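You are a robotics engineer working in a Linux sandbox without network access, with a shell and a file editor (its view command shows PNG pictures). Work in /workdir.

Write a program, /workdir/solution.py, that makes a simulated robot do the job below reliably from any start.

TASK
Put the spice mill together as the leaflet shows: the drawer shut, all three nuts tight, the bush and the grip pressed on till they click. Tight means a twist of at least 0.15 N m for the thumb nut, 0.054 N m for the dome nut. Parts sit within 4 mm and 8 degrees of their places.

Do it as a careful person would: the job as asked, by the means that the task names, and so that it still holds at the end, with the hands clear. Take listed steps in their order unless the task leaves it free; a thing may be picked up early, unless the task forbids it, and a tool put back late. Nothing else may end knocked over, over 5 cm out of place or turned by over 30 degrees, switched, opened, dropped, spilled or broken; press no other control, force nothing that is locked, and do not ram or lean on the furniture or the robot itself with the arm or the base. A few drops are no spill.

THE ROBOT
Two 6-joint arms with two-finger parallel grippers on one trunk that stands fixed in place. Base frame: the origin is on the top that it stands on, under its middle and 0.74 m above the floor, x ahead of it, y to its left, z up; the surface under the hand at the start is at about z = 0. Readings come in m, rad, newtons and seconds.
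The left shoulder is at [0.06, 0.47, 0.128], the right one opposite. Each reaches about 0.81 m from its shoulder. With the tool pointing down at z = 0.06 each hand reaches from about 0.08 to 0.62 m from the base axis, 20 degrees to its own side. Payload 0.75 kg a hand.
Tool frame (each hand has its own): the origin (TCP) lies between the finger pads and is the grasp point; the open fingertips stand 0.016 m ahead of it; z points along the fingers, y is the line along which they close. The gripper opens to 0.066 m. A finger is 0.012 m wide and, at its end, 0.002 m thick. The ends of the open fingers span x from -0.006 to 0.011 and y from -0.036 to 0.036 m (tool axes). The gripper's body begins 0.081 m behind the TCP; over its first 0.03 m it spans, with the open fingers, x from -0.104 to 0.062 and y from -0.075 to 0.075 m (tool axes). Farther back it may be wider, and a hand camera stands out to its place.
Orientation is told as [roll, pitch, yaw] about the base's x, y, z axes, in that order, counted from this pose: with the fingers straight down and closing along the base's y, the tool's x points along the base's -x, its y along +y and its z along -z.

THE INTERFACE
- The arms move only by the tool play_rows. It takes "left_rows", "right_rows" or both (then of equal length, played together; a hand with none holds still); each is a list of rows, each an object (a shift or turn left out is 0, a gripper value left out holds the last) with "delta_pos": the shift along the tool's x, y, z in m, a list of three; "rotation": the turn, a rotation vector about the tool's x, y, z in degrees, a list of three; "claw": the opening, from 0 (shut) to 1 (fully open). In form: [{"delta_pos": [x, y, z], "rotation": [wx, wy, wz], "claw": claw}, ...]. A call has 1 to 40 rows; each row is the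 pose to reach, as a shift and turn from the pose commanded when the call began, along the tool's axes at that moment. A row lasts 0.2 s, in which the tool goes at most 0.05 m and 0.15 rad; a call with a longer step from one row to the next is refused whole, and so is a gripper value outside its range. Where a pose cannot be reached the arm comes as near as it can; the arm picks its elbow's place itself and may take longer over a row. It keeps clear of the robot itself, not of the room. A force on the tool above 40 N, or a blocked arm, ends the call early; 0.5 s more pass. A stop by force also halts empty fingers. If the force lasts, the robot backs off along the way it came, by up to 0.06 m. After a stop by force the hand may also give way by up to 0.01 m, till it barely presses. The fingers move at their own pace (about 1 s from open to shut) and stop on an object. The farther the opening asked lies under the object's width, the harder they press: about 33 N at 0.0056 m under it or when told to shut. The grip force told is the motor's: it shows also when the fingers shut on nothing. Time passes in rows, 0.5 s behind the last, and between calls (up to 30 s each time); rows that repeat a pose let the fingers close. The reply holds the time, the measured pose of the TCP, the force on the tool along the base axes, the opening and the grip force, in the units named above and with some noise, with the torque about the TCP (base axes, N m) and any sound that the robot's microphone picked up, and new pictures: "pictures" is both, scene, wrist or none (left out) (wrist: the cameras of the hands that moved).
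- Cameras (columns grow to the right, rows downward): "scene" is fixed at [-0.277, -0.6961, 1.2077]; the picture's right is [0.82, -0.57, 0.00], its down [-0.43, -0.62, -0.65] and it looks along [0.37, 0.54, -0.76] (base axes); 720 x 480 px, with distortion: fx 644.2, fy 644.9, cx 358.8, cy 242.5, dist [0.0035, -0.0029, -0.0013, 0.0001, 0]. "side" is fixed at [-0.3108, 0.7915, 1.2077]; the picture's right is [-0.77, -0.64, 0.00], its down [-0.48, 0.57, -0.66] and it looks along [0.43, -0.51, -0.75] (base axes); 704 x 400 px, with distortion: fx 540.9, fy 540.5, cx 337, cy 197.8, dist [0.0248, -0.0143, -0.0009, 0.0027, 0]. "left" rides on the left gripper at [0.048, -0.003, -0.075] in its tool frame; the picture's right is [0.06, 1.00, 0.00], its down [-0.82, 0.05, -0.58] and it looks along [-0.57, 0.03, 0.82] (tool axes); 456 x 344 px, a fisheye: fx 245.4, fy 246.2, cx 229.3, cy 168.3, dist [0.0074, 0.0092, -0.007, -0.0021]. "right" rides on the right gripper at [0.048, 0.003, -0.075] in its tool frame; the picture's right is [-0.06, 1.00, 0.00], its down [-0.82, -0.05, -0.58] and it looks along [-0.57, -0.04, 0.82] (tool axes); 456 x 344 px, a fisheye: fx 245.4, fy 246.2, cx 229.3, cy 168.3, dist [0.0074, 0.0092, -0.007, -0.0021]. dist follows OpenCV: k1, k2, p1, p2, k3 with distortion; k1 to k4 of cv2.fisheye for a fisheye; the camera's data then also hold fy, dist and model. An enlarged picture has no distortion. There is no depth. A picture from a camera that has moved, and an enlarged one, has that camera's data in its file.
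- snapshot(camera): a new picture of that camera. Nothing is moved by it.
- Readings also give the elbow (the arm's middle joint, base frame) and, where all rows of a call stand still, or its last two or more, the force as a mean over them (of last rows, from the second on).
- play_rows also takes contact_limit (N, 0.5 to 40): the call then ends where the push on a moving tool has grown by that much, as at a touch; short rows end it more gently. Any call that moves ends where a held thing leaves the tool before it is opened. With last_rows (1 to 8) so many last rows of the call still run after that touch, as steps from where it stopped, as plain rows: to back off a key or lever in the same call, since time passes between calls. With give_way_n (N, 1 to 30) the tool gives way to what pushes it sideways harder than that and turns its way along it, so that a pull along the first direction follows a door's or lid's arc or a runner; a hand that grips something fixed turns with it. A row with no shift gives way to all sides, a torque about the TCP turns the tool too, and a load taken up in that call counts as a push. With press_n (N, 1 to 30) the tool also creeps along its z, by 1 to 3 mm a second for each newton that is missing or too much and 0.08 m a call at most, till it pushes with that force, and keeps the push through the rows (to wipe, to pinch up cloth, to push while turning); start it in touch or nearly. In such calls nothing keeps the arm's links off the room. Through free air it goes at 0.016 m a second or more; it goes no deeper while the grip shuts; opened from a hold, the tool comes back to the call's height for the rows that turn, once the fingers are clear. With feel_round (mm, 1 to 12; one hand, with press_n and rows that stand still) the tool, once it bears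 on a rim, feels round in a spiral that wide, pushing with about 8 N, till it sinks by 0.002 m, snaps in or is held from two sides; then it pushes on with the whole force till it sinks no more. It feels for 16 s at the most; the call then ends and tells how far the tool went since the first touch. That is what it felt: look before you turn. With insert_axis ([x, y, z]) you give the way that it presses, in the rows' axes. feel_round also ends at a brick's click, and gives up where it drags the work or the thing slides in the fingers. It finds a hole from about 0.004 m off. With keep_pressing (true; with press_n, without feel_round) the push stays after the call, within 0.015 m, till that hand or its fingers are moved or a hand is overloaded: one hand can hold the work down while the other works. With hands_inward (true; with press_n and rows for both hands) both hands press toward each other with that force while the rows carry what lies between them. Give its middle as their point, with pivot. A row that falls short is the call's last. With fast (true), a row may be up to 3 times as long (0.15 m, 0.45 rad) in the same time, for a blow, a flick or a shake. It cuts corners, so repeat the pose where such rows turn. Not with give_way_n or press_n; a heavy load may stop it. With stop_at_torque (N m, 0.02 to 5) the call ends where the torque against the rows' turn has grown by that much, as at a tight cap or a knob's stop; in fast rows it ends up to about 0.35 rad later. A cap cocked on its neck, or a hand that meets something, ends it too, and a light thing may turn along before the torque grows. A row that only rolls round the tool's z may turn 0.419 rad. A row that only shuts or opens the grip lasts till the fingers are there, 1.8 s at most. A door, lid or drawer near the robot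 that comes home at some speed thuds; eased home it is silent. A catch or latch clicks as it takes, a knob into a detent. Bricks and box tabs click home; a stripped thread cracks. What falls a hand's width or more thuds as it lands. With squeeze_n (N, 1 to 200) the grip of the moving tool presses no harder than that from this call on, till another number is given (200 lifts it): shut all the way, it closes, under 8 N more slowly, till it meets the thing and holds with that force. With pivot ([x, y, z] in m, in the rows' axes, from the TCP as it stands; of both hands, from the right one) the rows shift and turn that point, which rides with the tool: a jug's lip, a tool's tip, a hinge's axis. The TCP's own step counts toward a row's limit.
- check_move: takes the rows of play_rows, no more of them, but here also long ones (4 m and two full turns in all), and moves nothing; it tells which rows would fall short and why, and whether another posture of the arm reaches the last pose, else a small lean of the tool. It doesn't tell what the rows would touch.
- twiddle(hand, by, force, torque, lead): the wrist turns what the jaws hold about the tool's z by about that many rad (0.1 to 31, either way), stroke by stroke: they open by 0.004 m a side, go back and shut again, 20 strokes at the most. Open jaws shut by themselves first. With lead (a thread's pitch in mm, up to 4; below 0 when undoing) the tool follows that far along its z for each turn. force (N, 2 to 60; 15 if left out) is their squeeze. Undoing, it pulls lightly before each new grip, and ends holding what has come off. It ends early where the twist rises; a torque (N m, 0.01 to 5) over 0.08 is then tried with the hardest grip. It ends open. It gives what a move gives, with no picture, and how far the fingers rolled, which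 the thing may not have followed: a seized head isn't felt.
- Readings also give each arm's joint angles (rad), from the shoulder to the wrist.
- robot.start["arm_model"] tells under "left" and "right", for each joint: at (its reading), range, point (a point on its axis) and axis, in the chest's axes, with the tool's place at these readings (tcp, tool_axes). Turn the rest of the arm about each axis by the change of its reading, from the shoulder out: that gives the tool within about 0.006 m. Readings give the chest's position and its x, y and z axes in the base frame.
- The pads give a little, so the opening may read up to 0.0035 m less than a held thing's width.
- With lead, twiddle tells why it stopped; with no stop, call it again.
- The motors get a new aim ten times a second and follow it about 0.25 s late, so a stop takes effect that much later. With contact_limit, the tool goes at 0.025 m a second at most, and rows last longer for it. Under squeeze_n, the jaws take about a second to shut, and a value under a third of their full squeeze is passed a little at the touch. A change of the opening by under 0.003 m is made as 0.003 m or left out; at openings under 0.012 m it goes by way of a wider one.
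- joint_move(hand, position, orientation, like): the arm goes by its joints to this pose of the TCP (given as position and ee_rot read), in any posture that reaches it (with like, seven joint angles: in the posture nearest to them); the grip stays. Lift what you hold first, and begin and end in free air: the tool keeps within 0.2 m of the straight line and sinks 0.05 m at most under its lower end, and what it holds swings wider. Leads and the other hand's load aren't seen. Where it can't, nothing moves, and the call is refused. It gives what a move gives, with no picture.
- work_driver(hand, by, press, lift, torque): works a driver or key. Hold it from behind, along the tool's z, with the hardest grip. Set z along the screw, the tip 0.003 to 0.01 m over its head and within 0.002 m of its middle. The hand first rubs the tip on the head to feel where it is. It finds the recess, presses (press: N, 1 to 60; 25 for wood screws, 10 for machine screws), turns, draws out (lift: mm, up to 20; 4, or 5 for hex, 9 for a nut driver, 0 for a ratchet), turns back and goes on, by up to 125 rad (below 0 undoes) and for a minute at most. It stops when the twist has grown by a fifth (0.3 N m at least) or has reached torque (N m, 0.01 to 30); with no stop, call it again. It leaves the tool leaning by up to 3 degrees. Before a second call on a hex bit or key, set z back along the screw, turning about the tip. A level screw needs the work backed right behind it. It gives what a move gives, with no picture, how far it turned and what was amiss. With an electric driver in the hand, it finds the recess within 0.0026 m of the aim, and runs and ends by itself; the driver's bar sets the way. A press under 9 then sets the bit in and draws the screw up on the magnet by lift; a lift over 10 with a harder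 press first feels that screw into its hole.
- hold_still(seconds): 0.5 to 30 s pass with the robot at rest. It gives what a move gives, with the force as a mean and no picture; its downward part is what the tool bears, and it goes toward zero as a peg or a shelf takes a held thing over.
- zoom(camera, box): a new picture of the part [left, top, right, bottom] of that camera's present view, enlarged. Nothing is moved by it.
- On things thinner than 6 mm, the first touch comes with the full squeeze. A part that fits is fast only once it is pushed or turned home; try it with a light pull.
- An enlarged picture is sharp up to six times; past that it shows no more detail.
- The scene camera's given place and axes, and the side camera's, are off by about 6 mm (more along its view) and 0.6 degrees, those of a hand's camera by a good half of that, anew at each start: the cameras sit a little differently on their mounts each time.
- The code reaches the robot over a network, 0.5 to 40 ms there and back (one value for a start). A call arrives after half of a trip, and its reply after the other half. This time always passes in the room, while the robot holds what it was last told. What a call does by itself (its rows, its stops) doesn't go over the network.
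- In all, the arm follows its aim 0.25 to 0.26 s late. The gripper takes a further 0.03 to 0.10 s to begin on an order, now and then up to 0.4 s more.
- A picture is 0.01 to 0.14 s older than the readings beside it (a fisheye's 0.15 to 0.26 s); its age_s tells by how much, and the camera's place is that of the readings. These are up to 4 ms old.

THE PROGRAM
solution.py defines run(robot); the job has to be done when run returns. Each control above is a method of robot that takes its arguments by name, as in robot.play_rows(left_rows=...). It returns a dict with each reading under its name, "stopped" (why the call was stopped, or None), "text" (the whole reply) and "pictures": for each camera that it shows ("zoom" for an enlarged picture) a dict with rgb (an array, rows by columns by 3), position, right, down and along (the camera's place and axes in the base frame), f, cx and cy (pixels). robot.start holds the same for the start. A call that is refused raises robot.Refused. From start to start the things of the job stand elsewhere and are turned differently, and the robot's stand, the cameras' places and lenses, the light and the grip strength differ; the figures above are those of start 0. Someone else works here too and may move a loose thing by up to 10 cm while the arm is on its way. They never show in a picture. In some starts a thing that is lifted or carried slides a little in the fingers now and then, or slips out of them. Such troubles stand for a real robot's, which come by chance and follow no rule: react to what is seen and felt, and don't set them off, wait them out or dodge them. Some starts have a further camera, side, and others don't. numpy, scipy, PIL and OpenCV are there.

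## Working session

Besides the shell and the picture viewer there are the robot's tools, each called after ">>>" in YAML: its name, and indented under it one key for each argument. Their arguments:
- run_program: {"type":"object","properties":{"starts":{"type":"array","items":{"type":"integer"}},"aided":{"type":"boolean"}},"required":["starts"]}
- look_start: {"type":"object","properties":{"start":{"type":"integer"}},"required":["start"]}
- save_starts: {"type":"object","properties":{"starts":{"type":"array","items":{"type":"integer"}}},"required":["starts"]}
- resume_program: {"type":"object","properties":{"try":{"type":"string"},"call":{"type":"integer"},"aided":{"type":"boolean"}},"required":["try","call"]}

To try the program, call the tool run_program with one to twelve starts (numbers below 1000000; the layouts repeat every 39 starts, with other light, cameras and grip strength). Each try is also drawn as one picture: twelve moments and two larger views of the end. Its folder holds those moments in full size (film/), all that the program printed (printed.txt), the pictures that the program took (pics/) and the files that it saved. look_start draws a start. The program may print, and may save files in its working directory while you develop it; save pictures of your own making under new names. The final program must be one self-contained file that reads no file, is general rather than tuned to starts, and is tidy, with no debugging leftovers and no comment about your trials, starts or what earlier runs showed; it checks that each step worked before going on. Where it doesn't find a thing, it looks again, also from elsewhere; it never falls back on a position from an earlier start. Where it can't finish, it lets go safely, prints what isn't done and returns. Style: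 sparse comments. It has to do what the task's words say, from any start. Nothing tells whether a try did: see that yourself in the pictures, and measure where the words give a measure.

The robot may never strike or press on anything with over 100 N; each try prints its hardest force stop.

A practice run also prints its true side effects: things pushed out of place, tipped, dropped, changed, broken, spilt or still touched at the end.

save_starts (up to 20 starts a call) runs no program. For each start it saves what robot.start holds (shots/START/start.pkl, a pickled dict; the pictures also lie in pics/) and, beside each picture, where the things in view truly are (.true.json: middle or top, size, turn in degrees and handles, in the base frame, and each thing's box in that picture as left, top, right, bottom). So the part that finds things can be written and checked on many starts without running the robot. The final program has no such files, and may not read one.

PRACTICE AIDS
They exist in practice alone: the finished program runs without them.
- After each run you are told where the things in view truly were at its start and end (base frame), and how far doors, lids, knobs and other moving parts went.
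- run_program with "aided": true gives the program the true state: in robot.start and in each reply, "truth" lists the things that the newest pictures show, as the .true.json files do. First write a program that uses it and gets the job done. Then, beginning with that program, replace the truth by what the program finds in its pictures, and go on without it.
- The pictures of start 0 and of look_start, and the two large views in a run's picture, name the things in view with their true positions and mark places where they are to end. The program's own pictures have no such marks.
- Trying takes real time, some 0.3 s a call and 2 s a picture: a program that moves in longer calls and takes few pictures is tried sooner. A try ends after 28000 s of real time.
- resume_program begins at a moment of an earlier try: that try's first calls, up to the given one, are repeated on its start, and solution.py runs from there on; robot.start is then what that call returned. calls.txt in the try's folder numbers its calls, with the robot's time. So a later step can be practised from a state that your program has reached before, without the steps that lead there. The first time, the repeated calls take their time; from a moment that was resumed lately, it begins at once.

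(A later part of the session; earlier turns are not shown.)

```bash
cd /workdir && cat src/arm.py src/room.py
```

```text
# ---------------------------------------------------------------- arms

SHOULDER = {'left': np.array([0.06, 0.47, 0.128]), 'right': np.array([0.06, -0.47, 0.128])}
SIGN = {'left': -1, 'right': 1}
UPPER, FORE, WRIST, BEND = math.hypot(0.06, 0.3), 0.3, 0.1997, math.atan2(0.06, 0.3)
LOW = np.array([-2.9, -1.6, BEND + 0.1, -2.0, 0.15, -2.9])
HIGH = np.array([2.9, 1.15, 3.0, 2.0, 2.14, 2.9])
MOUNT = {'left': pose(rot(np.radians([-28.09, -26.46, 83.63])), [0.0479, -0.00295, -0.07475]),
         'right': pose(rot(np.radians([-26.87, -28.54, 90.21])), [0.0479, 0.0028, -0.0757])}
OPEN = 0.066
PAD = np.array([0.0023, 0.0, 0.016])


def links(side, q):
    """The tool's pose, the elbow, the wrist and the joints' axes."""
    s = SIGN[side]
    A = rz(s * q[0])
    elbow = SHOULDER[side] + A @ ry(q[1]) @ [0.06, 0, 0.3]
    B = A @ ry(q[1] + q[2])
    wrist = elbow + B[:, 2] * FORE
    C = B @ rz(s * q[3])
    R = C @ ry(q[4]) @ rz(s * q[5])
    axes = np.array([s * EZ, A[:, 1], A[:, 1], s * B[:, 2], C[:, 1], s * R[:, 2]])
    return pose(R, wrist + R[:, 2] * WRIST), elbow, wrist, axes


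def fk(side, q):
    return links(side, q)[0]


def jacobian(side, q, point):
    _, elbow, wrist, axes = links(side, q)
    on = np.array([SHOULDER[side], SHOULDER[side], elbow, wrist, wrist, wrist])
    return np.vstack([np.cross(axes, point - on).T, axes.T])


def ik(side, T):
    s = SIGN[side]
    w = T[:3, 3] - T[:3, 2] * WRIST - SHOULDER[side]
    h, r, d = bearing(w), math.hypot(w[0], w[1]), norm(w)
    if d > UPPER + FORE - 1e-4 or r < 0.06:
        return None
    q1 = math.atan2(r, w[2]) - math.acos((UPPER**2 + d * d - FORE**2) / (2 * UPPER * d)) - BEND
    q2 = math.pi - math.acos((UPPER**2 + FORE**2 - d * d) / (2 * UPPER * FORE)) + BEND
    M = (rz(h) @ ry(q1 + q2)).T @ T[:3, :3]
    q = np.array([s * h, q1, q2, s * bearing(M[:, 2]), math.acos(np.clip(M[2, 2], -1, 1)), s * math.atan2(M[2, 1], -M[2, 0])])
    return q if np.all(q >= LOW) and np.all(q <= HIGH) else None


def weight(side, q):
    """The torque of the arm's own weight on each joint."""
    T, elbow, wrist, axes = links(side, q)
    lumps = [(0.3 * SHOULDER[side] + 0.7 * elbow, 0.79), (0.4 * elbow + 0.6 * wrist, 0.73), (apply(T, [-0.008, 0, -0.1]), 0.72)]
    on = [SHOULDER[side], SHOULDER[side], elbow, wrist, wrist, wrist]
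    first = [0, 0, 1, 2, 2, 2]
    return np.array([9.81 * sum(m * ((p - o)[0] * a[1] - (p - o)[1] * a[0]) for p, m in lumps[k:]) for o, a, k in zip(on, axes, first)])


SAG = np.array([0, 2.8, 2.1, 0, 6.6, 0]) * 0.001
DRAG = np.array([2.2, 5.8, 8, 3, 2.7, 4]) * 0.001
DRAG_BY_LOAD = np.array([0, 1.0, 0, 0, 0, 0]) * 0.001
HOP = np.array([0, 0, 0.012])


def fingers(opening):
    """The two blades and their two carriers, as the camera sees them."""
    y = opening * 500 + 0.6
    carrier = ((27.8, -52), (26.4, -47.5), (22.7, -44.5), (-26.7, -52), (-21.7, -40), (16.3, -40), (-21.7, -85), (24.3, -85))
    blades = [Hull([(x, s * (y + t), 16) for x in (-2.9, 7.5) for t in (0, 1)]
                   + [(x, s * (y + t), -40) for x in (-20.2, 20.3) for t in (4.45, 21)]) for s in (1, -1)]
    return blades + [Hull([(x, s * (y + t), z) for x, z in carrier for t in (5.5, 22)]) for s in (1, -1)]


def root(H, mm, deg):
    return np.linalg.cholesky(np.linalg.inv(np.linalg.inv(H) + np.linalg.inv(info(mm, deg)))).T


class Arm:
    """Joint vectors are true angles, the readings plus self.zero; poses are in the room's frame."""

    def __init__(self, robot, side):
        self.robot, self.side = robot, side
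        self.base, self.zero, self.mount = np.eye(4), np.zeros(6), MOUNT[side]
        self.sent = self.wide = self.held = self.grasp = None
        self.mounts, self.sights = [], []
        self.take(robot.start)

    @property
    def q(self):
        return self.read + self.zero

    @property
    def aim(self):
        return self.sent + self.zero

    @property
    def T(self):
        return self.at(self.q)

    @property
    def camera(self):
        return self.T @ self.mount

    def at(self, q):
        return self.base @ fk(self.side, q)

    def solve(self, T):
        return ik(self.side, inv(self.base) @ T)

    def heading(self, p):
        return bearing(np.asarray(p)[:2] - apply(self.base, SHOULDER[self.side])[:2])

    def take(self, reply):
        s = self.side
        q = np.delete(np.array(reply[s + '_joint angles'], float), 2)
        R = Rotation.from_euler('xyz', reply[s + '_ee_rot']).as_matrix() @ DOWN
        T = fk(s, q)
        w = np.array([1e4] * 3 + [1e3] * 3)
        e = np.r_[reply[s + '_position'] - T[:3, 3], rotvec(R @ T[:3, :3].T)] * w
        J = jacobian(s, q, T[:3, 3]) * w[:, None]
        self.read = q + np.linalg.solve(J.T @ J + np.eye(6) / 0.0015**2, J.T @ e)
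        self.opening = reply[s + '_opening']
        self.force, self.torque = np.array(reply[s + '_contact_force']), np.array(reply[s + '_torque'])
        self.stopped, self.text = reply['stopped'], reply['text']

    def lead(self, q, way):
        """How far the aim has to lie from q for joints that arrive there moving this way."""
        load = weight(self.side, q)
        return -SAG * load + way * (DRAG + DRAG_BY_LOAD * np.abs(load))

    def hold(self):
        """Aims at the present posture, so that the aim is known again."""
        self.sent = self.read + self.lead(self.q, 0)
        T = fk(self.side, self.sent)
        angles = Rotation.from_matrix(T[:3, :3] @ DOWN.T).as_euler('xyz')
        self.take(self.robot.joint_move(hand=self.side, position=T[:3, 3].tolist(), orientation=angles.tolist(),
                                        like=np.insert(self.sent, 2, 0).tolist()))

    def send(self, aims, speed=1.0, claw=None, rest=0, **options):
        """Plays the way through these joint aims; tells whether it got to the end."""
        path, last = [], self.sent
        for aim in aims:
            aim = aim - self.zero
            probes = [fk(self.side, last + (aim - last) * t) for t in np.linspace(0, 1, 7)]
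            steps = [offset(a, b) for a, b in zip(probes, probes[1:])]
            n = max(1, math.ceil(6 * max(max(norm(d[:3]) / 0.046, norm(d[3:]) / 0.14) for d in steps) / speed))
            path += [last + (aim - last) * (i + 1) / n for i in range(n)]
            last = aim
        path += [last] * rest
        while path:
            back = inv(fk(self.side, self.sent))
            rows = [back @ fk(self.side, q) for q in path[:40]]
            rows = [{'delta_pos': D[:3, 3].tolist(), 'rotation': np.degrees(rotvec(D[:3, :3])).tolist()} for D in rows]
            if claw is not None:
                rows[0]['claw'] = float(np.clip(claw / OPEN, 0, 1))
            self.take(self.robot.play_rows(**{self.side + '_rows': rows}, **options))
            if self.stopped:
                why = self.stopped
                self.hold()
                self.stopped = why
                return False
            self.sent, path = path[:40][-1], path[40:]
        return True

    def go(self, path, **options):
        """Moves through these postures, allowing for sag and friction."""
        last, aims = self.q, [self.aim]
        for q in path:
            way = np.sign(q - last) * (np.abs(q - last) > 1e-4)
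            aims.append(np.where(way == 0, aims[-1], q + self.lead(q, way)))
            last = q
        return self.send(aims[1:], **options)

    def relax(self):
        """Takes back the push on whatever the tool touches."""
        q = self.q
        self.send([np.clip(self.aim, q + self.lead(q, -0.7), q + self.lead(q, 0.7))], speed=0.3)

    def error(self, T, point):
        """What a point of the tool lacks in place and attitude, along the room's axes."""
        now = self.T
        return apply(T, point) - apply(now, point), rotvec(T[:3, :3] @ now[:3, :3].T)

    def nudge(self, step, turn=(0, 0, 0), point=PAD, via=(), **options):
        """Shifts the aim and turns it about a point of the tool; it gets there by way of the offsets in via."""
        C = self.base @ fk(self.side, self.sent)
        pivot = apply(C, point)
        C = shift(*pivot + step) @ pose(rot(turn)) @ shift(*-pivot) @ C
        aims = [self.solve(shift(*d) @ C) for d in (*via, np.zeros(3))]
        if any(q is None for q in aims):
            raise Trouble('a pose is out of reach')
        return self.send([q + self.zero for q in aims], **options)

    def settle(self, T, point=PAD, mm=0.5, deg=1.0, hop=HOP):
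        """Closes in on T. Each correction comes with a hop, so that the joints' friction always acts the same way."""
        for k in range(16):
            step, turn = self.error(T, point)
            slack = 1 + 0.1 * k
            square = norm(turn / deg) < slack * DEG
            if square and norm(step / mm) < slack * MM:
                return True
            if not self.nudge(step * [0.7, 0.7, 0.6], turn * (0 if square else 0.7), point, [hop]):
                break
        return False

    def line(self, T, start=None):
        """The postures along a straight way to T."""
        start = self.T if start is None else start
        d = offset(start, T)
        n = max(1, math.ceil(max(norm(d[:3]) / 0.02, norm(d[3:]) / 0.14)))
        path = [self.solve(moved(start, d * (i + 1) / n)) for i in range(n)]
        if any(q is None for q in path):
            raise Trouble('a pose is out of reach')
        return path

    def claw(self, opening, **options):
        self.send([self.aim], claw=opening, **options)

    def wait(self, seconds=0.5):
        self.take(self.robot.hold_still(seconds=seconds))

    def hand(self):
        return fingers(self.opening), inv(self.mount)

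    def snapshot(self):
        self.wide = View(self.robot.snapshot(camera=self.side)['pictures'][self.side])
        return self.wide

    def zoom(self, points, margin=0.0):
        """An enlarged picture that holds these points of the room."""
        P = apply(inv(self.camera), points)
        px = self.wide.pixels(P)
        lo, hi = px.min(0), px.max(0)
        size = np.array([self.wide.w, self.wide.h]) - 1
        scale = self.wide.f[0] / norm(P.mean(0))
        half = np.clip((hi - lo) / 2 + margin * scale, max(0.045 * scale, 28), None)
        half = np.minimum(np.maximum(half, 0.7 * half.max()), size / 2)
        mid = np.clip((lo + hi) / 2, half, size - half)
        box = np.r_[mid - half, mid + half].round().astype(int).tolist()
        return View(self.robot.zoom(camera=self.side, box=box)['pictures']['zoom'])

    def gaze(self, target, azimuth, slant, distance, roll=0.0):
        """The tool pose whose camera sees the target in the upper half of its picture."""
        R = attitude(azimuth, slant - 22 * DEG, roll)
        eye = np.asarray(target) - distance * R @ ry(-22 * DEG) @ EZ
        return pose(R, eye - R @ self.mount[:3, 3])

    def see_fingers(self, view):
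        """Measures how the camera sits on the hand from the outline of the open fingers."""
        shape, nominal = fingers(self.opening), inv(MOUNT[self.side])
        blades, carriers, fits = shape[:2], shape[2:], []
        for dz in np.arange(-12, 13, 4) * MM:
            T0 = shift(z=-dz) @ nominal
            T = pose(T0[:3, :3], coarse(view, blades, T0, [(carriers, T0)], 35, 2)[0][:3, 3])
            fits.append(refine(view, blades, T, (nominal, info(6, 0.4)), [(carriers, T)], (6, 3, 2), only=True))
        self.mounts.append(max(fits, key=lambda fit: fit[2]))
        best = sorted(self.mounts, key=lambda fit: -fit[2])[:3]
        self.mount = moved(MOUNT[self.side], np.median([offset(MOUNT[self.side], inv(T)) for T, _, _ in best], 0))
        self.finger_fit = inv(self.mount), root(best[0][1], 0.3, 0.2)

    def calibrate(self, nominal):
        """Fits base, joint zeros and camera mount to the sights of the mill; returns the sights' misfits."""
        S = shift(*SHOULDER[self.side])
        spread = np.r_[np.array([20, 20, 3]) * MM, np.array([0.3, 0.3, 3, 0.2, 0.2, 3, 2, 5]) * DEG, [5 * MM] * 3, [0.4 * DEG] * 3]

        def misfit(x):
            self.base, self.zero = nominal @ moved(S, x[:6]) @ inv(S), np.r_[0, x[6:11]]
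            self.mount = moved(MOUNT[self.side], x[11:])
            rows = [A @ offset(T, inv(self.at(read + self.zero) @ self.mount)) for read, T, A in self.sights]
            return np.concatenate([*rows, self.finger_fit[1] @ offset(self.finger_fit[0], inv(self.mount)), x / spread])

        x = np.zeros(17)
        for k in range(7):
            r = misfit(x)
            J = np.stack([misfit(x + 1e-6 * e) - r for e in np.eye(17)], 1) / 1e-6
            w = np.r_[1 / np.sqrt(1 + r[:-17]**2 / (4 if k > 1 else 1e4)), np.ones(17)]
            x = x - np.linalg.solve((J.T * w) @ J, J.T @ (w * r))
        return np.linalg.norm(misfit(x)[:6 * len(self.sights)].reshape(-1, 6), axis=1)


# ---------------------------------------------------------------- clearance

def finger_points():
    rows = []
    for z in (16, 10, 3, -5, -14, -23, -32, -42, -54, -67, -80):
        t = min(1.2, (16 - z) / 56)
        half, inner, outer = 5.5 + 15 * t, 0.6 + 4 * t, min(2 + 20 * t, 23)
        rows += [(2.3 * max(0, 1 - t) + x, y, z) for x in np.linspace(-half, half, 3 if t < 0.5 else 5) for y in (inner, outer)]
    return np.array(rows) * MM


FINGER = finger_points()
PALM = np.array([(x, y, -96, 16) for x in (-9, 9) for y in range(-60, 61, 20)]
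                + [(50, 0, -84, 15), (32, 0, -96, 10), (-86, 0, -116, 31), (-45, 0, -130, 20)]
                + [(0, 0, z, 40) for z in (-135, -170, -200)]) * MM


def hand_balls(opening):
    """The hand as rows of x, y, z and radius in the tool's frame."""
    F = np.c_[FINGER + [0, opening / 2, 0], np.zeros(len(FINGER))]
    return np.vstack([F, F * [1, -1, 1, 1], PALM])


class Block:
    """An obstacle: a box, or a cylinder along its z where no y is given (mm)."""

    def __init__(self, x, y, z, at=(0, 0), T=np.eye(4)):
        self.round = y is None
        x, y = ((-x, x), (-x, x)) if self.round else (x, y)
        spans = np.array([x, y, z], float) * MM
        self.half = (spans[:, 1] - spans[:, 0]) / 2
        self.T = T @ pose(None, spans.mean(1) + np.r_[at, 0] * MM)

    def placed(self, T):
        other = Block.__new__(Block)
        other.round, other.half, other.T = self.round, self.half, T @ self.T
        return other

    def distance(self, P):
        L = np.abs((P - self.T[:3, 3]) @ self.T[:3, :3])
        d = np.c_[np.hypot(L[:, 0], L[:, 1]), L[:, 2]] - self.half[1:] if self.round else L - self.half
        return np.linalg.norm(np.maximum(d, 0), axis=1) + np.minimum(d.max(1), 0)

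    def points(self):
        x, y, z = (np.linspace(-h, h, math.ceil(h / 0.008) + 1) for h in self.half)
        a = np.arange(12) * math.pi / 6
        flat = np.c_[np.cos(a), np.sin(a)] * x[-1] if self.round else itertools.product(x, y)
        return apply(self.T, [(*p, h) for p in flat for h in z])


def clearance(balls, blocks, enough=0.04):
    """The least gap between balls and blocks, as far as it is under enough."""
    P, r = balls[:, :3], balls[:, 3]
    apart = np.linalg.norm(P - np.array([b.T[:3, 3] for b in blocks])[:, None], axis=2) - r
    apart -= np.linalg.norm([b.half for b in blocks], axis=1)[:, None]
    least = enough
    for i in np.flatnonzero(apart.min(1) < enough):
        near = apart[i] < least
        if near.any():
            least = min(least, (blocks[i].distance(P[near]) - r[near]).min())
    return least


def bar(a, b, radius):
    axis = unit(b - a)
    turn = rz(bearing(axis)) @ ry(math.acos(np.clip(axis[2], -1, 1)))
    return Block(radius, None, (-radius / 2, norm(b - a) / MM + radius / 2), T=pose(turn, a))


def arm_balls(arm, q, hand):
    T, elbow, wrist, _ = links(arm.side, q)
    T, (elbow, wrist) = arm.base @ T, apply(arm.base, [elbow, wrist])
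    t = np.linspace(0, 1, 7)[:, None]
    return np.vstack([np.c_[apply(T, hand[:, :3]), hand[:, 3]], np.c_[elbow + (wrist - elbow) * t, np.full(7, 0.045)]])


def arm_blocks(arm):
    _, elbow, wrist, _ = links(arm.side, arm.q)
    shoulder, elbow, wrist = apply(arm.base, [SHOULDER[arm.side], elbow, wrist])
    reach = arm.opening * 500 + 24
    hand = [Block((-28, 28), (-reach, reach), (-81, -30)), Block((-16, 18), (12 - reach, reach - 12), (-30, 16)),
            Block((-117, 66), (-31, 31), (-148, -68)), Block((-26, 26), (-76, 76), (-112, -80)), Block(42, None, (-240, -110))]
    return [bar(shoulder, elbow, 70), bar(elbow, wrist, 48)] + [b.placed(arm.T) for b in hand]


TABLE = Block((-2000, 2000), (-2000, 2000), (-500, 0))
FIXTURES = [Block(54, None, (0, 80)), Block(36, None, (0, 700), T=pose(ry(-20 * DEG))),
            *(Block(r, None, z, 1000 * p[:2]) for p in SHOULDER.values() for r, z in ((108, (0, 22)), (62, (0, 170))))]


def route(arm, goal, blocks, hand, margin=0.02):
    """Postures that take the arm to the goal, clear of the blocks."""
    start = arm.q
    gap = lambda q: clearance(arm_balls(arm, q, hand), blocks, margin)
    ends = [(arm.at(q)[:3, 3], gap(q) - 0.002) for q in (start, goal)]
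    length = lambda a, b: np.abs(a - b) @ [0.5, 0.5, 0.4, 0.15, 0.2, 0.1]

    def free(a, b):
        for t in np.linspace(0, 1, math.ceil(length(a, b) / 0.02) + 2)[1:-1]:
            q = a + (b - a) * t
            p = arm.at(q)[:3, 3]
            if gap(q) < min(margin, *(least + 0.2 * norm(p - end) for end, least in ends)):
                return False
        return True

    if free(start, goal):
        return [goal]
    chance = np.random.default_rng(0)
    raised = [arm.solve(shift(z=h) @ arm.at(q)) for q in (start, goal) for h in (0.03, 0.07, 0.13)]
    mixed = [start + (goal - start) * chance.random() + chance.normal(0, [0.2, 0.35, 0.3, 0.15, 0.3, 0.15]) for _ in range(150)]
    vias = [q for q in raised + mixed if q is not None and np.all(q > LOW) and np.all(q < HIGH) and gap(q) >= margin]
    vias.sort(key=lambda q: length(start, q) + length(q, goal))
    outs, ins = [], []
    for via in vias:
        out, back = free(start, via), free(via, goal)
        if out and back:
            return [via, goal]
        pairs = [(via, b) for b in ins[:8]] if out else [(a, via) for a in outs[:8]] if back else []
        for a, b in pairs:
            if free(a, b):
                return [a, b, goal]
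        (outs if out else ins if back else []).append(via)
    raise Trouble('no free way for the %s arm' % arm.side)
```

```bash
cd /workdir && cat src/parts.py src/scene.py
```

```text
# ---------------------------------------------------------------- the parts

POSTS = (62, -62)
LENGTH = 0.137
FRAME = [box((-58, 58), (-79, 79), (76, 88)), tube(23.1, 28, 88, 94.5)]
FRAME += [Lathe([(0, 88), (6.85, 88), (6.85, 132.3), (2.7, 132.3), (2.7, 150.4), (1.7, 151.4), (0, 151.4)], (0, y, 0), soft=(4, 5)) for y in POSTS]
FRAME += [box((-49.7, 46), (s * 30.9, s * 57.2), (12, 76)) for s in (1, -1)]
FRAME += [Lathe([(0, 12), (4, 12), (4, 14.4), (0, 14.4)], (x, y, 0), soft=(2,)) for x in (48.5, -54.2) for y in (72, -72)]
PLINTH = [box((-67, 61), (-84, 84), (0, 12))]
FRAME_BLOCKS = [Block((-67, 61), (-84, 84), (0, 14)), Block((-51, 47), (-58, 58), (0, 88)), Block((-58, 58), (-79, 79), (76, 88)),
                Block(28, None, (88, 94.5))] + [Block(r, None, (88, z), (0, y)) for y in POSTS for r, z in ((7, 132.3), (3, 151.4))]


def turns(n):
    return [pose(rz(2 * math.pi * i / n)) for i in range(n)]


def pinch(point, R, depth):
    """The tool's pose that has the point (mm) so deep between the fingertips."""
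    return pose(R, np.array(point) * MM - R @ (PAD - depth * MM * EZ))


def astride(point, floor, best, azimuth=0, leans=(0, 5, 10, 15, 20, 25, 30, 40)):
    """Grasps from above with the fingertips just over the floor, each with a cost."""
    return [(pinch(point, attitude(azimuth * DEG, lean * DEG), (point[2] - floor - 5.2 * abs(math.sin(lean * DEG))) / math.cos(lean * DEG)),
             abs(lean - best) / 10) for lean in leans]


def coaxial(height, floor):
    """Grasps of a nut in which the wrist's axis runs through its middle."""
    return [(G @ shift(PAD[0]), 4 * cost) for G, cost in astride((0, 0, height), floor, 0, leans=(0, 3, 5, 7, 9, 12))]


def crosswise(heights, depths, best):
    """Grasps that suit a part both lying and upright."""
    return [(pinch((0, 0, z), attitude(0, lean * DEG), depth), abs(lean - best) / 15 + i / 2 + j / 2)
            for lean in (-70, -60, -50, -40, -30, 40, 50, 60, 70, 80) for i, z in enumerate(heights) for j, depth in enumerate(depths)]


def lying(tilt, middle, height):
    return shift(z=height * MM) @ pose(ry(tilt * DEG)) @ shift(z=-middle * MM)


class Kind:
    def __init__(self, name, shape, blocks, width, grasps, rest=np.eye(4), round=True):
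        self.name, self.shape, self.blocks, self.width, self.grasps = name, shape, blocks, width * MM, grasps
        self.rest, self.round = rest, round
        self.points = np.vstack([b.points() for b in blocks])
        self.middle = (self.points.min(0) + self.points.max(0)) / 2
        self.radius = np.linalg.norm(self.points - self.middle, axis=1).max()


def turned(name, profile, width, grasps, soft=(), **more):
    r, z = np.max(profile, 0)
    more.setdefault('blocks', [Block(r, None, (0, z))])
    return Kind(name, [Lathe(profile, soft=soft)], width=width, grasps=grasps, **more)


DRAWER = Kind(
    'drawer',
    [box((-7.3, 0), (-31.7, 31.7), (0.3, 41.7)), box((82, 86), (-25.7, 25.7), (0, 34)), box((0, 84), (-25.7, 25.7), (0, 3)),
     Lathe([(0, 0), (5.1, 0), (5.1, 8.4), (10.5, 11.4), (10.5, 19.6), (9, 21.1), (0, 21.1)], (-7.3, 0, 22.2), ry(-90 * DEG), soft=(4, 5))]
    + [Hull([(x, s * y, z) for x, y in ((0, 29.6), (77, 29.6), (86, 26.9), (86, 25.7), (0, 25.7)) for z in (0, 36.2)]) for s in (1, -1)],
    [Block((-8, 0), (-32, 32), (0, 42)), Block((0, 86), (-29.6, 29.6), (0, 36.2)), Block((-28.5, -8), (-10.5, 10.5), (12, 33))],
    20, astride((-23, 0, 22.2), 10, 20), round=False)
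SPINDLE = turned(
    'spindle', [(0, 0), (2.2, 0), (3.5, 1.8), (3.5, 21), (14.8, 21), (6.9, 43.1), (4.95, 43.1), (4.95, 116), (4.4, 116), (4.4, 126.3),
                (2.9, 126.3), (2.9, 136), (2, 137), (0, 137)], 9.6, crosswise((90, 105, 75), (5, 3), -50), soft=(2, 7, 8, 11),
    blocks=[Block(3.5, None, (0, 21)), Block(14.8, None, (21, 28)), Block(11, None, (28, 43)), Block(5, None, (43, 137))],
    rest=lying(96, 68.5, 10.6))
RING = turned('ring', [(16.9, 0), (23, 0), (23, 18.8), (16.9, 18.8)], 45, astride((0, 0, 14.5), 8.5, 25))
HOPPER = turned(
    'hopper', [(23.9, 0), (26.2, 0), (26.2, 14.1), (39.3, 35.2), (36.65, 35.2), (23.9, 14)], 2.5,
    [(pinch((-34.1, 0, 29), attitude(0, 32 * DEG, s * 90 * DEG) @ ry(a * DEG), 8), abs(a) / 20) for s in (1, -1) for a in (0, -20, 20)],
    blocks=[Block(26.2, None, (0, 15)), Block(33, None, (15, 26)), Block(39.3, None, (26, 35.3))])
BRIDGE = Kind(
    'bridge',
    [tube(7.76, 13.9, 0, 10.8)] + [s for k in (1, -1) for s in (tube(3.74, 11, 0, 8.9, (k * 62, 0, 0)), box((k * 12, k * 53.6), (-7.5, 7.5), (0, 8.85)))],
    [Block((-62, 62), (-7.5, 7.5), (0, 9)), Block(13.9, None, (0, 11)), Block(11, None, (0, 9), (62, 0)), Block(11, None, (0, 9), (-62, 0))],
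    15, astride((-26, 0, 6), 1.5, 20) + [(G, cost + 3) for G, cost in astride((30, 0, 6), 1.5, 0, leans=(0, -10))], round=False)
THUMB_NUT = turned('thumb nut', [(3.4, 0), (7, 0), (7, 4.8), (13.4, 4.8), (13.4, 14), (3.4, 14)], 26.5, coaxial(9.5, 4.5))
BUSH = turned('bush', [(5.3, 0), (7.5, 0), (7.5, 7.7), (12.55, 7.7), (12.55, 16.6), (5.3, 16.6)], 24.5, astride((0, 0, 13), 8.5, 10))
SPACER = turned('spacer', [(5.6, 0), (10, 0), (10, 11), (6.6, 11), (5.6, 9.8)], 19.5, astride((0, 0, 7), 1.5, 10))
COLLAR = turned('collar', [(5.65, 0), (20, 0), (20, 8.6), (6.65, 8.6), (5.65, 7.4)], 39, astride((0, 0, 5.5), 1.5, 10))
CRANK = Kind(
    'crank',
    [Lathe([(0, 0), (11.95, 0), (11.95, 11.3), (0, 11.3)]), box((-3.8, 3.8), (-3.8, 3.8), (11.2, 11.32)), box((10, 73), (-5.6, 5.6), (0, 7.95)),
     Lathe([(0, 0), (9.95, 0), (9.95, 8), (3, 8), (3, 23), (2, 24), (0, 24)], (80.3, 0, 0), soft=(4,))],
    [Block(12, None, (0, 11.3)), Block((0, 80), (-5.6, 5.6), (0, 8)), Block(10, None, (0, 8), (80.3, 0)), Block(3, None, (0, 24), (80.3, 0))],
    11.2, astride((24, 0, 5), 1.5, 15, 180) + [(G, cost + 1) for G, cost in astride((26, 0, 5), 1.5, 0, leans=(0, 10, 20))], round=False)
DOME_NUT = turned('dome nut', [(0, 0), (10.8, 0), (10.8, 12), (9, 12), (9, 14.2), (6.6, 17.5), (0, 19)], 21.5, coaxial(7.5, 2), soft=(4, 5))
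GRIP = turned('grip', [(2.8, 0), (11, 0), (12.3, 13.3), (14.2, 26.2), (11.3, 33.4), (0, 33.4), (0, 15), (2.8, 15)], 27.6,
              crosswise((24,), (7, 4), -50), soft=(2, 3), rest=lying(84.5, 17, 11.8))
WOOD = Kind('spindle block', [box((-35, 35), (-35, 35), (0, 22))], [Block((-35, 35), (-35, 35), (0, 22))], 70, [], round=False)
KINDS = [DRAWER, SPINDLE, RING, HOPPER, BRIDGE, THUMB_NUT, BUSH, SPACER, COLLAR, CRANK, DOME_NUT, GRIP, WOOD]


class Part:
    def __init__(self, kind, T):
        self.kind, self.T = kind, T
        self.fitted = False

    @property
    def middle(self):
        return apply(self.T, self.kind.middle)

    def blocks(self):
        return [b.placed(self.T) for b in self.kind.blocks]


# ---------------------------------------------------------------- seeing

HEART = np.array([0, 0, 0.07])


def post(arm, heading, reach, height, lean=0.0):
    """A posture by the hand's bearing from its own shoulder, counted toward the other arm (degrees)."""
    a = heading * DEG * SIGN[arm.side]
    place = [*(SHOULDER[arm.side][:2] + reach * np.array([math.cos(a), math.sin(a)])), height]
    return ik(arm.side, pose(attitude(a, lean * DEG), place))


def fit(view, shape, T, others, mm, deg, R, reach=0):
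    """Fits a pose known to within mm and deg along the axes in which R is its attitude."""
    start = T
    if reach:
        start = pose(T[:3, :3], coarse(view, shape, T, others, reach * MM * view.f[0] / norm(T[:3, 3]))[0][:3, 3])
    return refine(view, shape, start, (T, info(np.array(mm), np.array(deg), R)), others, (10, 6, 4, 3))


def seek_frame(view, T0, others):
    """The mill's frame in a picture, from a guess that may be some centimetres and degrees off."""
    shape, up = FRAME + PLINTH, T0[:3, 2]
    for reach in (140, 50):
        tries = [coarse(view, shape, pose(rz(a), (0, 0, dz)) @ T0, others, reach)
                 for dz in (-0.025, 0, 0.025) for a in np.arange(-2, 3) * 0.06]
        T = max(tries, key=lambda t: t[1])[0]
        seen, guessed = apply(T, HEART), apply(T0, HEART)
        T0 = shift(*seen * (guessed @ up) / (seen @ up) - guessed) @ T0
    for size, scale in ((1, 3), (1, 3), (0.5, 2), (0.5, 2)):
        C = shift(*apply(T, HEART))
        moves = [np.zeros(6)] + [s * size * d for d in np.diag([0, 0, 0.015, 0.07, 0.07, 0.035])[2:] for s in (1, -1)]
        T = max((coarse(view, shape, moved(C, d) @ inv(C) @ T, others, 16, scale) for d in moves), key=lambda t: t[1])[0]
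    return refine(view, FRAME, T, (T0, info(30, 6)), others, (8, 6, 4, 3, 2))


class Scene:
    """What is known of the room. Once the mill is found, its frame is the room's."""

    def __init__(self, robot):
        self.arms = [Arm(robot, side) for side in ('left', 'right')]
        self.origin = np.eye(4)
        self.parts, self.fixed = [], list(FIXTURES)

    def other(self, arm):
        return self.arms[arm is self.arms[0]]

    def blocks(self, arm, skip=()):
        loose = [b for p in self.parts if p not in skip and p is not arm.held for b in p.blocks()]
        return self.fixed + loose + arm_blocks(self.other(arm))

    def bodies(self, arm, skip=None):
        """All that can hide something from the arm's camera."""
        C = inv(arm.camera)
        near = [p for p in self.parts if p is not skip and norm(p.middle - arm.T[:3, 3]) < 0.3]
        return [arm.hand(), (FRAME + PLINTH, C)] + [(p.kind.shape, C @ self.place(p)) for p in near]

    def place(self, part):
        return next((arm.T @ inv(arm.grasp) for arm in self.arms if arm.held is part), part.T)

    def travel(self, arm, q, **options):
        hand = hand_balls(max(arm.opening, options.get('claw', 0)))
        if arm.held:
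            P = apply(inv(arm.grasp), arm.held.kind.points)
            hand = np.vstack([hand, np.c_[P, np.zeros(len(P))]])
        for _ in range(3):
            if arm.go(route(arm, q, self.blocks(arm) + [TABLE], hand), rest=1, **options):
                return
            if arm.held and arm.opening < arm.held.kind.width / 2:
                break
        raise Trouble('the %s arm was stopped: %s' % (arm.side, arm.stopped))

    def park(self, arm):
        self.travel(arm, post(arm, 0, 0.2, 0.27))

    def dark_patch(self, arm):
        """Where on the table the arm's picture shows the most dark wood."""
        x, y = np.meshgrid(np.arange(0.1, 0.6, 0.01), np.arange(-0.45, 0.45, 0.01))
        P = np.c_[x.ravel(), y.ravel(), np.full(x.size, 0.06)]
        px = arm.wide.pixels(apply(inv(arm.camera), P))
        colour = arm.wide.sample(arm.wide.log, px)[:, 0]
        colour -= np.median(arm.wide.log[:100, 100:-100], (0, 1))
        dark = (colour[:, 1] < -0.35) & (colour[:, 0] - colour[:, 1] > 0.08) & arm.wide.inside(px)
        mass = cv2.GaussianBlur(dark.reshape(x.shape).astype(np.float32), (0, 0), 4)
        return mass.max(), P[mass.argmax()] * [1, 1, 0]

    def find_mill(self):
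        for heading in (60, 35, 80):
            found = []
            for arm in self.arms:
                self.travel(arm, post(arm, heading, 0.22, 0.28, 18))
                arm.see_fingers(arm.snapshot())
                mass, spot = self.dark_patch(arm)
                found.append((mass / norm(spot - SHOULDER[arm.side]), spot, arm))
            for _, spot, arm in sorted(found, key=lambda f: -f[0]):
                q = arm.solve(arm.gaze(spot + HEART, arm.heading(spot), 45 * DEG, 0.33))
                if q is None:
                    continue
                self.travel(arm, q)
                T, _, score = seek_frame(arm.zoom([spot + HEART], 0.15), inv(arm.camera) @ shift(*spot), [arm.hand()])
                if score > 0.22:
                    W = arm.camera @ T
                    return pose(rz(bearing(W[:3, 0])), W[:3, 3] * [1, 1, 0])
        raise Trouble('the mill was not found')

    def calibrate(self, arm):
        """Looks at the mill from several sides to learn the arm's true geometry."""
        shots = []
        for swing, slant, distance, roll in ((0, 45, 0.32, 0), (-25, 45, 0.3, 17), (25, 45, 0.3, -17), (0, 65, 0.33, 0), (0, 28, 0.28, 0),
                                             (-12, 35, 0.26, -30), (12, 58, 0.26, 30), (0, 55, 0.38, 0), (-15, 60, 0.38, 0)):
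            q = arm.solve(arm.gaze(HEART, arm.heading(HEART) + swing * DEG, slant * DEG, distance, roll * DEG))
            if q is None or clearance(arm_balls(arm, q, hand_balls(OPEN)), self.blocks(arm) + [TABLE]) < 0.03:
                continue
            self.travel(arm, q)
            if len(arm.mounts) < 4:
                arm.see_fingers(arm.snapshot())
            view = arm.zoom([HEART], 0.135)
            T, H, score = seek_frame(view, inv(arm.camera), [arm.hand()])
            if score > 0.22:
                shots.append((arm.read, view))
                arm.sights.append((arm.read, T, root(H, 0.25, 0.1)))
                arm.calibrate(self.origin)
            if len(shots) == 6:
                break
        if len(shots) < 3:
            raise Trouble('the %s camera does not see the mill well enough' % arm.side)
        arm.sights = []
        for read, view in shots:
            T = inv(arm.at(read + arm.zero) @ arm.mount)
            T, H, _ = refine(view, FRAME, T, (T, info(20, 4)), [arm.hand()], (6, 4, 3, 2))
            arm.sights.append((read, T, root(H, 0.25, 0.1)))
        arm.calibrate(self.origin)

    def anchor(self, origin):
        self.origin = origin
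        self.fixed = [b.placed(origin) for b in FIXTURES] + FRAME_BLOCKS

    def settle_in(self):
        for arm in self.arms:
            arm.hold()
        self.anchor(inv(self.find_mill()))
        for arm in self.arms:
            arm.base = self.origin
        for arm in self.arms:
            self.park(self.other(arm))
            self.calibrate(arm)
        left, right = (apply(arm.base, SHOULDER[arm.side]) for arm in self.arms)
        self.anchor(pose(rz(bearing(left - right) - math.pi / 2), (left + right) * [0.5, 0.5, 0]) @ shift(-SHOULDER['left'][0]))
        self.park(self.arms[1])

    def sight(self, arm, part, reach=12):
        """Measures a loose part's place anew; tells how well the picture shows it."""
        view = arm.zoom(apply(part.T, part.kind.points), (reach + 4) * MM)
        tilt = 3 if part.T[2, 2] < 0.9 else 0.2
        T, _, score = fit(view, part.kind.shape, inv(arm.camera) @ part.T, self.bodies(arm, part),
                          (10, 10, 0.3), (tilt, tilt, 10), part.T[:3, :3], reach)
        if score > 0.13:
            part.T = arm.camera @ T
        return score

    def sight_frame(self, arm, point):
        """The correction that the mill's frame, seen round this point, asks for."""
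        T0 = inv(arm.camera)
        T, _, score = fit(arm.zoom([point], 0.09), FRAME, T0, self.bodies(arm)[:1] + self.bodies(arm)[2:], (0.7, 0.7, 0.3), (0.1, 0.1, 0.3), np.eye(3))
        return arm.camera @ T if score > 0.27 else np.eye(4)

    def sight_spindle(self, arm, spindle, play):
        """Finds how the spindle leans, its tip being within play (mm) of where it was."""
        C, others = inv(arm.camera), self.bodies(arm, spindle)
        view = arm.zoom(apply(spindle.T, [(0, 0, 0.1), (0, 0, LENGTH)]), (play + 10) * MM)
        grid = np.arange(-(play // 4), play // 4 + 1) * 4
        leans = [moved(spindle.T, np.r_[0, 0, 0, x, y, 0] * MM / LENGTH) for x in grid for y in grid if math.hypot(x, y) <= play]
        leans.sort(key=lambda T: -coarse(view, SPINDLE.shape, C @ T, others, 6)[1])
        prior = C @ spindle.T, info(np.array([0.5, 0.5, 0.3]), np.array([play / 3, play / 3, 1]))
        T, _, score = max((refine(view, SPINDLE.shape, C @ T, prior, others, (10, 6, 4, 3)) for T in leans[:3]), key=lambda r: r[2])
        if score > 0.12:
            spindle.T = arm.camera @ T
        return score
```

```bash
cd /workdir && cat src/job.py src/steps.py
```

```text
# ---------------------------------------------------------------- handling

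RISE = 0.055
SPARE = 0.012
SEARCH = [0.0008 * math.sqrt(k) * rz(2.4 * k)[:, 0] for k in range(12)]


def strain(q):
    return (0.6 * abs(q[3]) + 3 * max(0, abs(q[5]) - 2.2) + 8 * max(0, 0.7 + BEND - q[2])
            + 5 * max(0, 0.6 - q[4]) + 8 * max(0, q[4] - 2.05))


class Seat:
    """Where a part goes: its equivalent poses, the way out of them, and how far out (mm) it is free of the mill."""

    def __init__(self, poses, free, out=EZ, hover=(0, 0, 25)):
        self.poses, self.free, self.out, self.hover = poses, free * MM, out, np.array(hover) * MM

    def stations(self, T):
        at = lambda d: shift(*self.out * d) @ T
        return [T, at(self.free / 2), shift(*self.hover) @ at(self.free + 0.003)]


class Hands(Scene):
    def spread(self, kind):
        return min(OPEN, kind.width + SPARE)

    def cost(self, arm, poses, opening, blocks, close=()):
        """How awkward it is to pass through these tool poses; the close blocks may be all but touched."""
        qs = [arm.solve(T) for T in poses]
        if any(q is None or q[2] < BEND + 0.3 for q in qs):
            return math.inf
        hand, gap = hand_balls(opening), 0.008
        for q in qs:
            balls = arm_balls(arm, q, hand)
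            gap = clearance(balls, blocks, gap)
            if gap < 0.002 or clearance(balls, [TABLE, *close], 0.001) < 0.0004:
                return math.inf
        return max(map(strain, qs)) + (0.008 - gap) / 0.002

    def ways_in(self, kind, T):
        back = shift(z=-0.022) if kind is HOPPER else np.eye(4)
        return [T, T @ back, shift(z=RISE / 2) @ T @ back, shift(z=RISE) @ T @ back]

    def pick_cost(self, arm, part, T, G, blocks):
        """The best of the part's equivalent poses to take it in by the grasp G."""
        kind, best = part.kind, (math.inf, None)
        own = [] if kind is HOPPER else [b.placed(T) for b in kind.blocks]
        if kind.round and abs(T[2, 2]) < 0.9:
            level = pose(rz(math.atan2(T[2, 1], T[2, 0])))
            starts = [T @ level, T @ level @ pose(rz(math.pi))]
        else:
            starts = [T @ t for t in (turns(24) if kind.round else turns(2 if kind is BRIDGE else 1))]
        for S in starts:
            if (S @ G)[2, 2] < -0.4:
                best = min(best, (self.cost(arm, self.ways_in(kind, S @ G), self.spread(kind), blocks, own), S), key=lambda c: c[0])
        return best

    def seat_cost(self, arm, part, seat, G):
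        stack = [p for p in self.parts if p.fitted]
        blocks = [b for b in self.blocks(arm, [part, *stack]) if b not in FRAME_BLOCKS]
        close = FRAME_BLOCKS + [b for p in stack for b in p.blocks()]
        costs = [(self.cost(arm, [S @ G for S in seat.stations(T)], part.kind.width + 0.008, blocks, close), T) for T in seat.poses]
        return min(costs, key=lambda c: c[0])

    def plan(self, part, seat):
        """An arm, a grasp, and the part's pose as taken and as seated."""
        plans = []
        for arm in self.arms:
            blocks = self.blocks(arm, [part])
            for G, extra in part.kind.grasps:
                there, goal = self.seat_cost(arm, part, seat, G)
                if there < math.inf:
                    here, start = self.pick_cost(arm, part, part.T, G, blocks)
                    plans.append((here + there + extra, arm, G, start, goal))
        plans = [p for p in plans if p[0] < math.inf]
        return min(plans, key=lambda p: p[0])[1:] if plans else None

    def take(self, arm, part, G, start):
        kind = part.kind
        self.park(self.other(arm))
        part.T = start
        self.travel(arm, arm.solve(self.ways_in(kind, start @ G)[-1]), claw=OPEN)
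        if self.sight(arm, part) < 0.13:
            raise Trouble('the %s is not where it lay' % kind.name)
        if kind.round:
            part.T = part.T @ pose(rz(-offset(start, part.T)[5]))
        T = part.T @ G
        hop = -0.012 * T[:3, 2] if kind is HOPPER else HOP
        near = T @ shift(z=-0.022) if kind is HOPPER else shift(z=min(0.03, kind.points[:, 2].max() + 0.003)) @ T
        arm.go(arm.line(near), claw=self.spread(kind))
        arm.settle(near, PAD, np.array([1.5, 1.5, 3]), 1.5, hop)
        arm.nudge(arm.error(T, PAD)[0] * 0.9, speed=0.5)
        arm.settle(T, PAD, 0.7, 0.8, hop)
        arm.claw(0)
        if abs(arm.opening - kind.width + 0.001) > 0.003:
            raise Trouble('the fingers missed the %s' % kind.name)
        arm.held, arm.grasp = part, inv(part.T) @ arm.T
        arm.grasp = arm.grasp @ shift(y=(inv(arm.grasp) @ G)[1, 3])
        arm.go(arm.line(shift(z=RISE) @ arm.T), speed=0.5)

    def check_hold(self, arm):
        """Measures how the part sits in the fingers."""
        part = arm.held
        T = self.place(part)
        view = arm.zoom(apply(T, part.kind.points), 0.006)
        T, _, score = fit(view, part.kind.shape, inv(arm.camera) @ T, self.bodies(arm, part),
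                          (1, 0.5, 0.4), (1, 3, 1), inv(arm.grasp)[:3, :3])
        if part.kind.round:
            T = T @ pose(rz(-offset(inv(arm.grasp @ arm.mount), T)[5]))
        arm.grasp = inv(arm.mount @ T)
        return score

    def hover(self, arm, seat, goal):
        """Takes the held part to where the camera sees past it to its seat."""
        T = seat.stations(goal)[-1] @ arm.grasp
        ahead = unit((T @ arm.mount)[:3, 2] * [1, 1, 0]) * (seat.out is EZ)
        q = next((q for d in (0.02, 0.01, 0) for q in [arm.solve(shift(*ahead * d) @ T)] if q is not None and q[2] > BEND + 0.3), None)
        if q is None:
            raise Trouble('a pose is out of reach')
        self.travel(arm, q)
        self.check_hold(arm)

    def depth(self, arm, goal, out):
        return (self.place(arm.held)[:3, 3] - goal[:3, 3]) @ out

    def feed(self, arm, goal, out, end=0.0, push=4.0, step=0.008):
        """Moves the held part along its way until it is at the end or pushes with so many newtons; tells how far it is short."""
        now, ahead, idle = self.depth(arm, goal, out), 0.0, arm.force @ out
        while now > end + 0.0005 and ahead < 0.002 * push + 0.004:
            size = min(now - end + 0.001, step, 0.003 if ahead > 0.002 else step)
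            aside = goal[:3, 3] + out * now - self.place(arm.held)[:3, 3]
            if not arm.nudge(aside * max(0, 0.6 - 0.0006 / norm(aside)) - out * size, speed=0.25):
                break
            before, now = now, self.depth(arm, goal, out)
            slow = before - now < 0.6 * size
            ahead = size - (before - now) + ahead * slow
            if slow and arm.force @ out - idle > push:
                break
        return now - end

    def enter(self, arm, mouth, depth, mm=0.4, deg=1.0):
        """Gets the held part so deep (mm) past the pose where it first can touch; returns the offset that let it in."""
        for k, aside in enumerate(SEARCH):
            T = shift(*aside) @ mouth
            self.poise(arm, shift(z=0.003) @ T, mm, deg, again=k > 0)
            if self.feed(arm, T, EZ, -depth * MM) < min(0.002, depth * MM / 2):
                return shift(*aside)
        raise Trouble('the %s does not go in' % arm.held.kind.name)

    def poise(self, arm, T, mm, deg, nose=(0, 0, 0), again=False):
        """Brings the held part down to T, in free air."""
        if again:
            arm.nudge(0.014 * EZ, speed=0.4)
        else:
            arm.go(arm.line(shift(z=0.008) @ T @ arm.grasp), speed=0.5)
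        arm.go(arm.line(T @ arm.grasp), speed=0.3)
        arm.settle(T @ arm.grasp, apply(inv(arm.grasp), nose), np.array([mm, mm, mm + 0.8]), deg)

    def release(self, arm, leave=0.06):
        part = arm.held
        part.T = self.place(part)
        arm.relax()
        arm.claw(part.kind.width + 0.008)
        arm.held = None
        if part.kind is HOPPER:
            arm.go(arm.line(arm.T @ shift(z=-0.022)), speed=0.5)
        self.rise(arm, leave)

    def rise(self, arm, height):
        """Goes straight up, drawing the hand in where the arm's reach ends."""
        inward = -rz(arm.heading(arm.T[:3, 3]))[:, 0]
        for back in np.arange(5) * 0.15:
            T = shift(*(EZ + back * inward) * height) @ arm.T
            q = arm.solve(T)
            if q is not None and q[2] > BEND + 0.2:
                break
        arm.go(arm.line(T), speed=0.6)


# ---------------------------------------------------------------- the job

def upright(z, y=0.0, n=24):
    return [shift(0, y * MM, z * MM) @ t for t in turns(n)]


def lifted(T, mm):
    return shift(z=mm * MM) @ T


def at(T, p):
    return pose(T[:3, :3], p)


class Job(Hands):
    def loose(self, kind):
        return next(p for p in self.parts if p.kind is kind and not p.fitted)

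    def fitted(self, kind):
        return next(p for p in self.parts if p.kind is kind and p.fitted)

    @property
    def tip(self):
        return apply(self.fitted(SPINDLE).T, (0, 0, LENGTH))

    def bring(self, kind, seat):
        part = self.loose(kind)
        plan = self.plan(part, seat)
        if plan is None:
            raise Trouble('no way to take the %s to its place' % kind.name)
        arm, G, start, goal = plan
        self.take(arm, part, G, start)
        self.hover(arm, seat, goal)
        return arm, goal

    def leave(self, arm, height=0.06):
        part = arm.held
        self.release(arm, height)
        part.fitted = True

    def over_spindle(self, arm, goal, play, depth, mm):
        self.sight_spindle(arm, self.fitted(SPINDLE), play)
        self.enter(arm, at(goal, self.tip), depth, mm, 2.0)

    def drawer(self):
        arm, goal = self.bring(DRAWER, Seat([shift(-0.05, 0, 0.012)], 94, -EX, hover=(0, 0, 25)))
        for k, (y, z) in enumerate(((0, 0), (0, -2), (2, -1), (-2, -1), (0, 1.5))):
            lane = shift(0, y * MM, z * MM) @ goal
            if k:
                arm.nudge(-0.012 * EX, speed=0.4)
            self.poise(arm, shift(-0.094, 0, 0.003) @ lane, 0.7, 0.7, (0.086, 0, 0))
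            self.feed(arm, shift(-0.094) @ lane, EZ, -0.0005, 2)
            if self.feed(arm, lane, -EX, 0.07) < 0.005:
                break
        self.feed(arm, lane, -EX, -0.005, 10, 0.015)
        self.leave(arm, 0.09)

    def spindle(self):
        arm, goal = self.bring(SPINDLE, Seat(upright(56), 40))
        goal = self.sight_frame(arm, HEART) @ goal
        arm.go(arm.line(lifted(goal, 45) @ arm.grasp), speed=0.5)
        self.enter(arm, lifted(goal, 17), 8)
        self.feed(arm, goal, EZ, -0.002)
        self.leave(arm)

    def ring(self):
        arm, goal = self.bring(RING, Seat(upright(88), 105))
        goal = self.sight_frame(arm, HEART) @ goal
        self.over_spindle(arm, goal, 20, 12, 2)
        self.enter(arm, lifted(goal, 6.5), 4)
        self.feed(arm, goal, EZ, -0.002)
        self.leave(arm, 0.12)

    def hopper(self):
        arm, goal = self.bring(HOPPER, Seat(upright(94.5), 99))
        goal = self.sight_frame(arm, HEART) @ goal
        self.over_spindle(arm, goal, 20, 12, 3)
        self.enter(arm, lifted(goal, 12.3), 6)
        self.feed(arm, goal, EZ, -0.002)
        self.leave(arm)

    def bridge(self):
        arm, goal = self.bring(BRIDGE, Seat([shift(z=0.1323) @ pose(rz(a * DEG)) for a in (90, -90)], 61))
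        goal = self.sight_frame(arm, (0, 0, 0.12)) @ goal
        self.over_spindle(arm, goal, 20, 12, 1)
        self.enter(arm, lifted(goal, 19.1), 7, 0.4, np.array([1, 1, 0.4]))
        self.feed(arm, goal, EZ, -0.002)
        spindle = self.fitted(SPINDLE)
        spindle.T = shift(z=0.056)
        self.leave(arm, 0.075)
        self.sight_spindle(arm, spindle, 8)

    def thumb_nut(self, y):
        arm, goal = self.bring(THUMB_NUT, Seat(upright(141, y), 11))
        goal = self.sight_frame(arm, goal[:3, 3]) @ goal
        self.poise(arm, lifted(goal, 13.5), 0.4, 0.7)
        self.feed(arm, goal, EZ, 0, 3, 0.004)
        for k in range(4):
            arm.take(arm.robot.twiddle(hand=arm.side, by=12.5, lead=1.0, torque=0.25))
            say(arm.text[arm.text.index('chest axes'):].split('\n')[1:], arm.text[:arm.text.index('t: ')], self.place(arm.held)[:3, 3] * 1000, arm.force, arm.torque, arm.q[5], arm.opening)
            v = arm.zoom([goal[:3, 3]])
            FITS[(v.pic['n'], 0)] = (v.pic, THUMB_NUT.shape, inv(arm.camera) @ goal, [arm.hand()], 0, None, None)
            say([(t['centre'], t['yaw'], t['foot_top_z']) for t in v.pic['truth'] if t['name'] == 'thumb nut'])
        arm.hold()
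        self.leave(arm)

    def left_nut(self):
        self.thumb_nut(62)

    def right_nut(self):
        self.thumb_nut(-62)

    STEPS = ['drawer', 'spindle', 'ring', 'hopper', 'bridge', 'left_nut']
```

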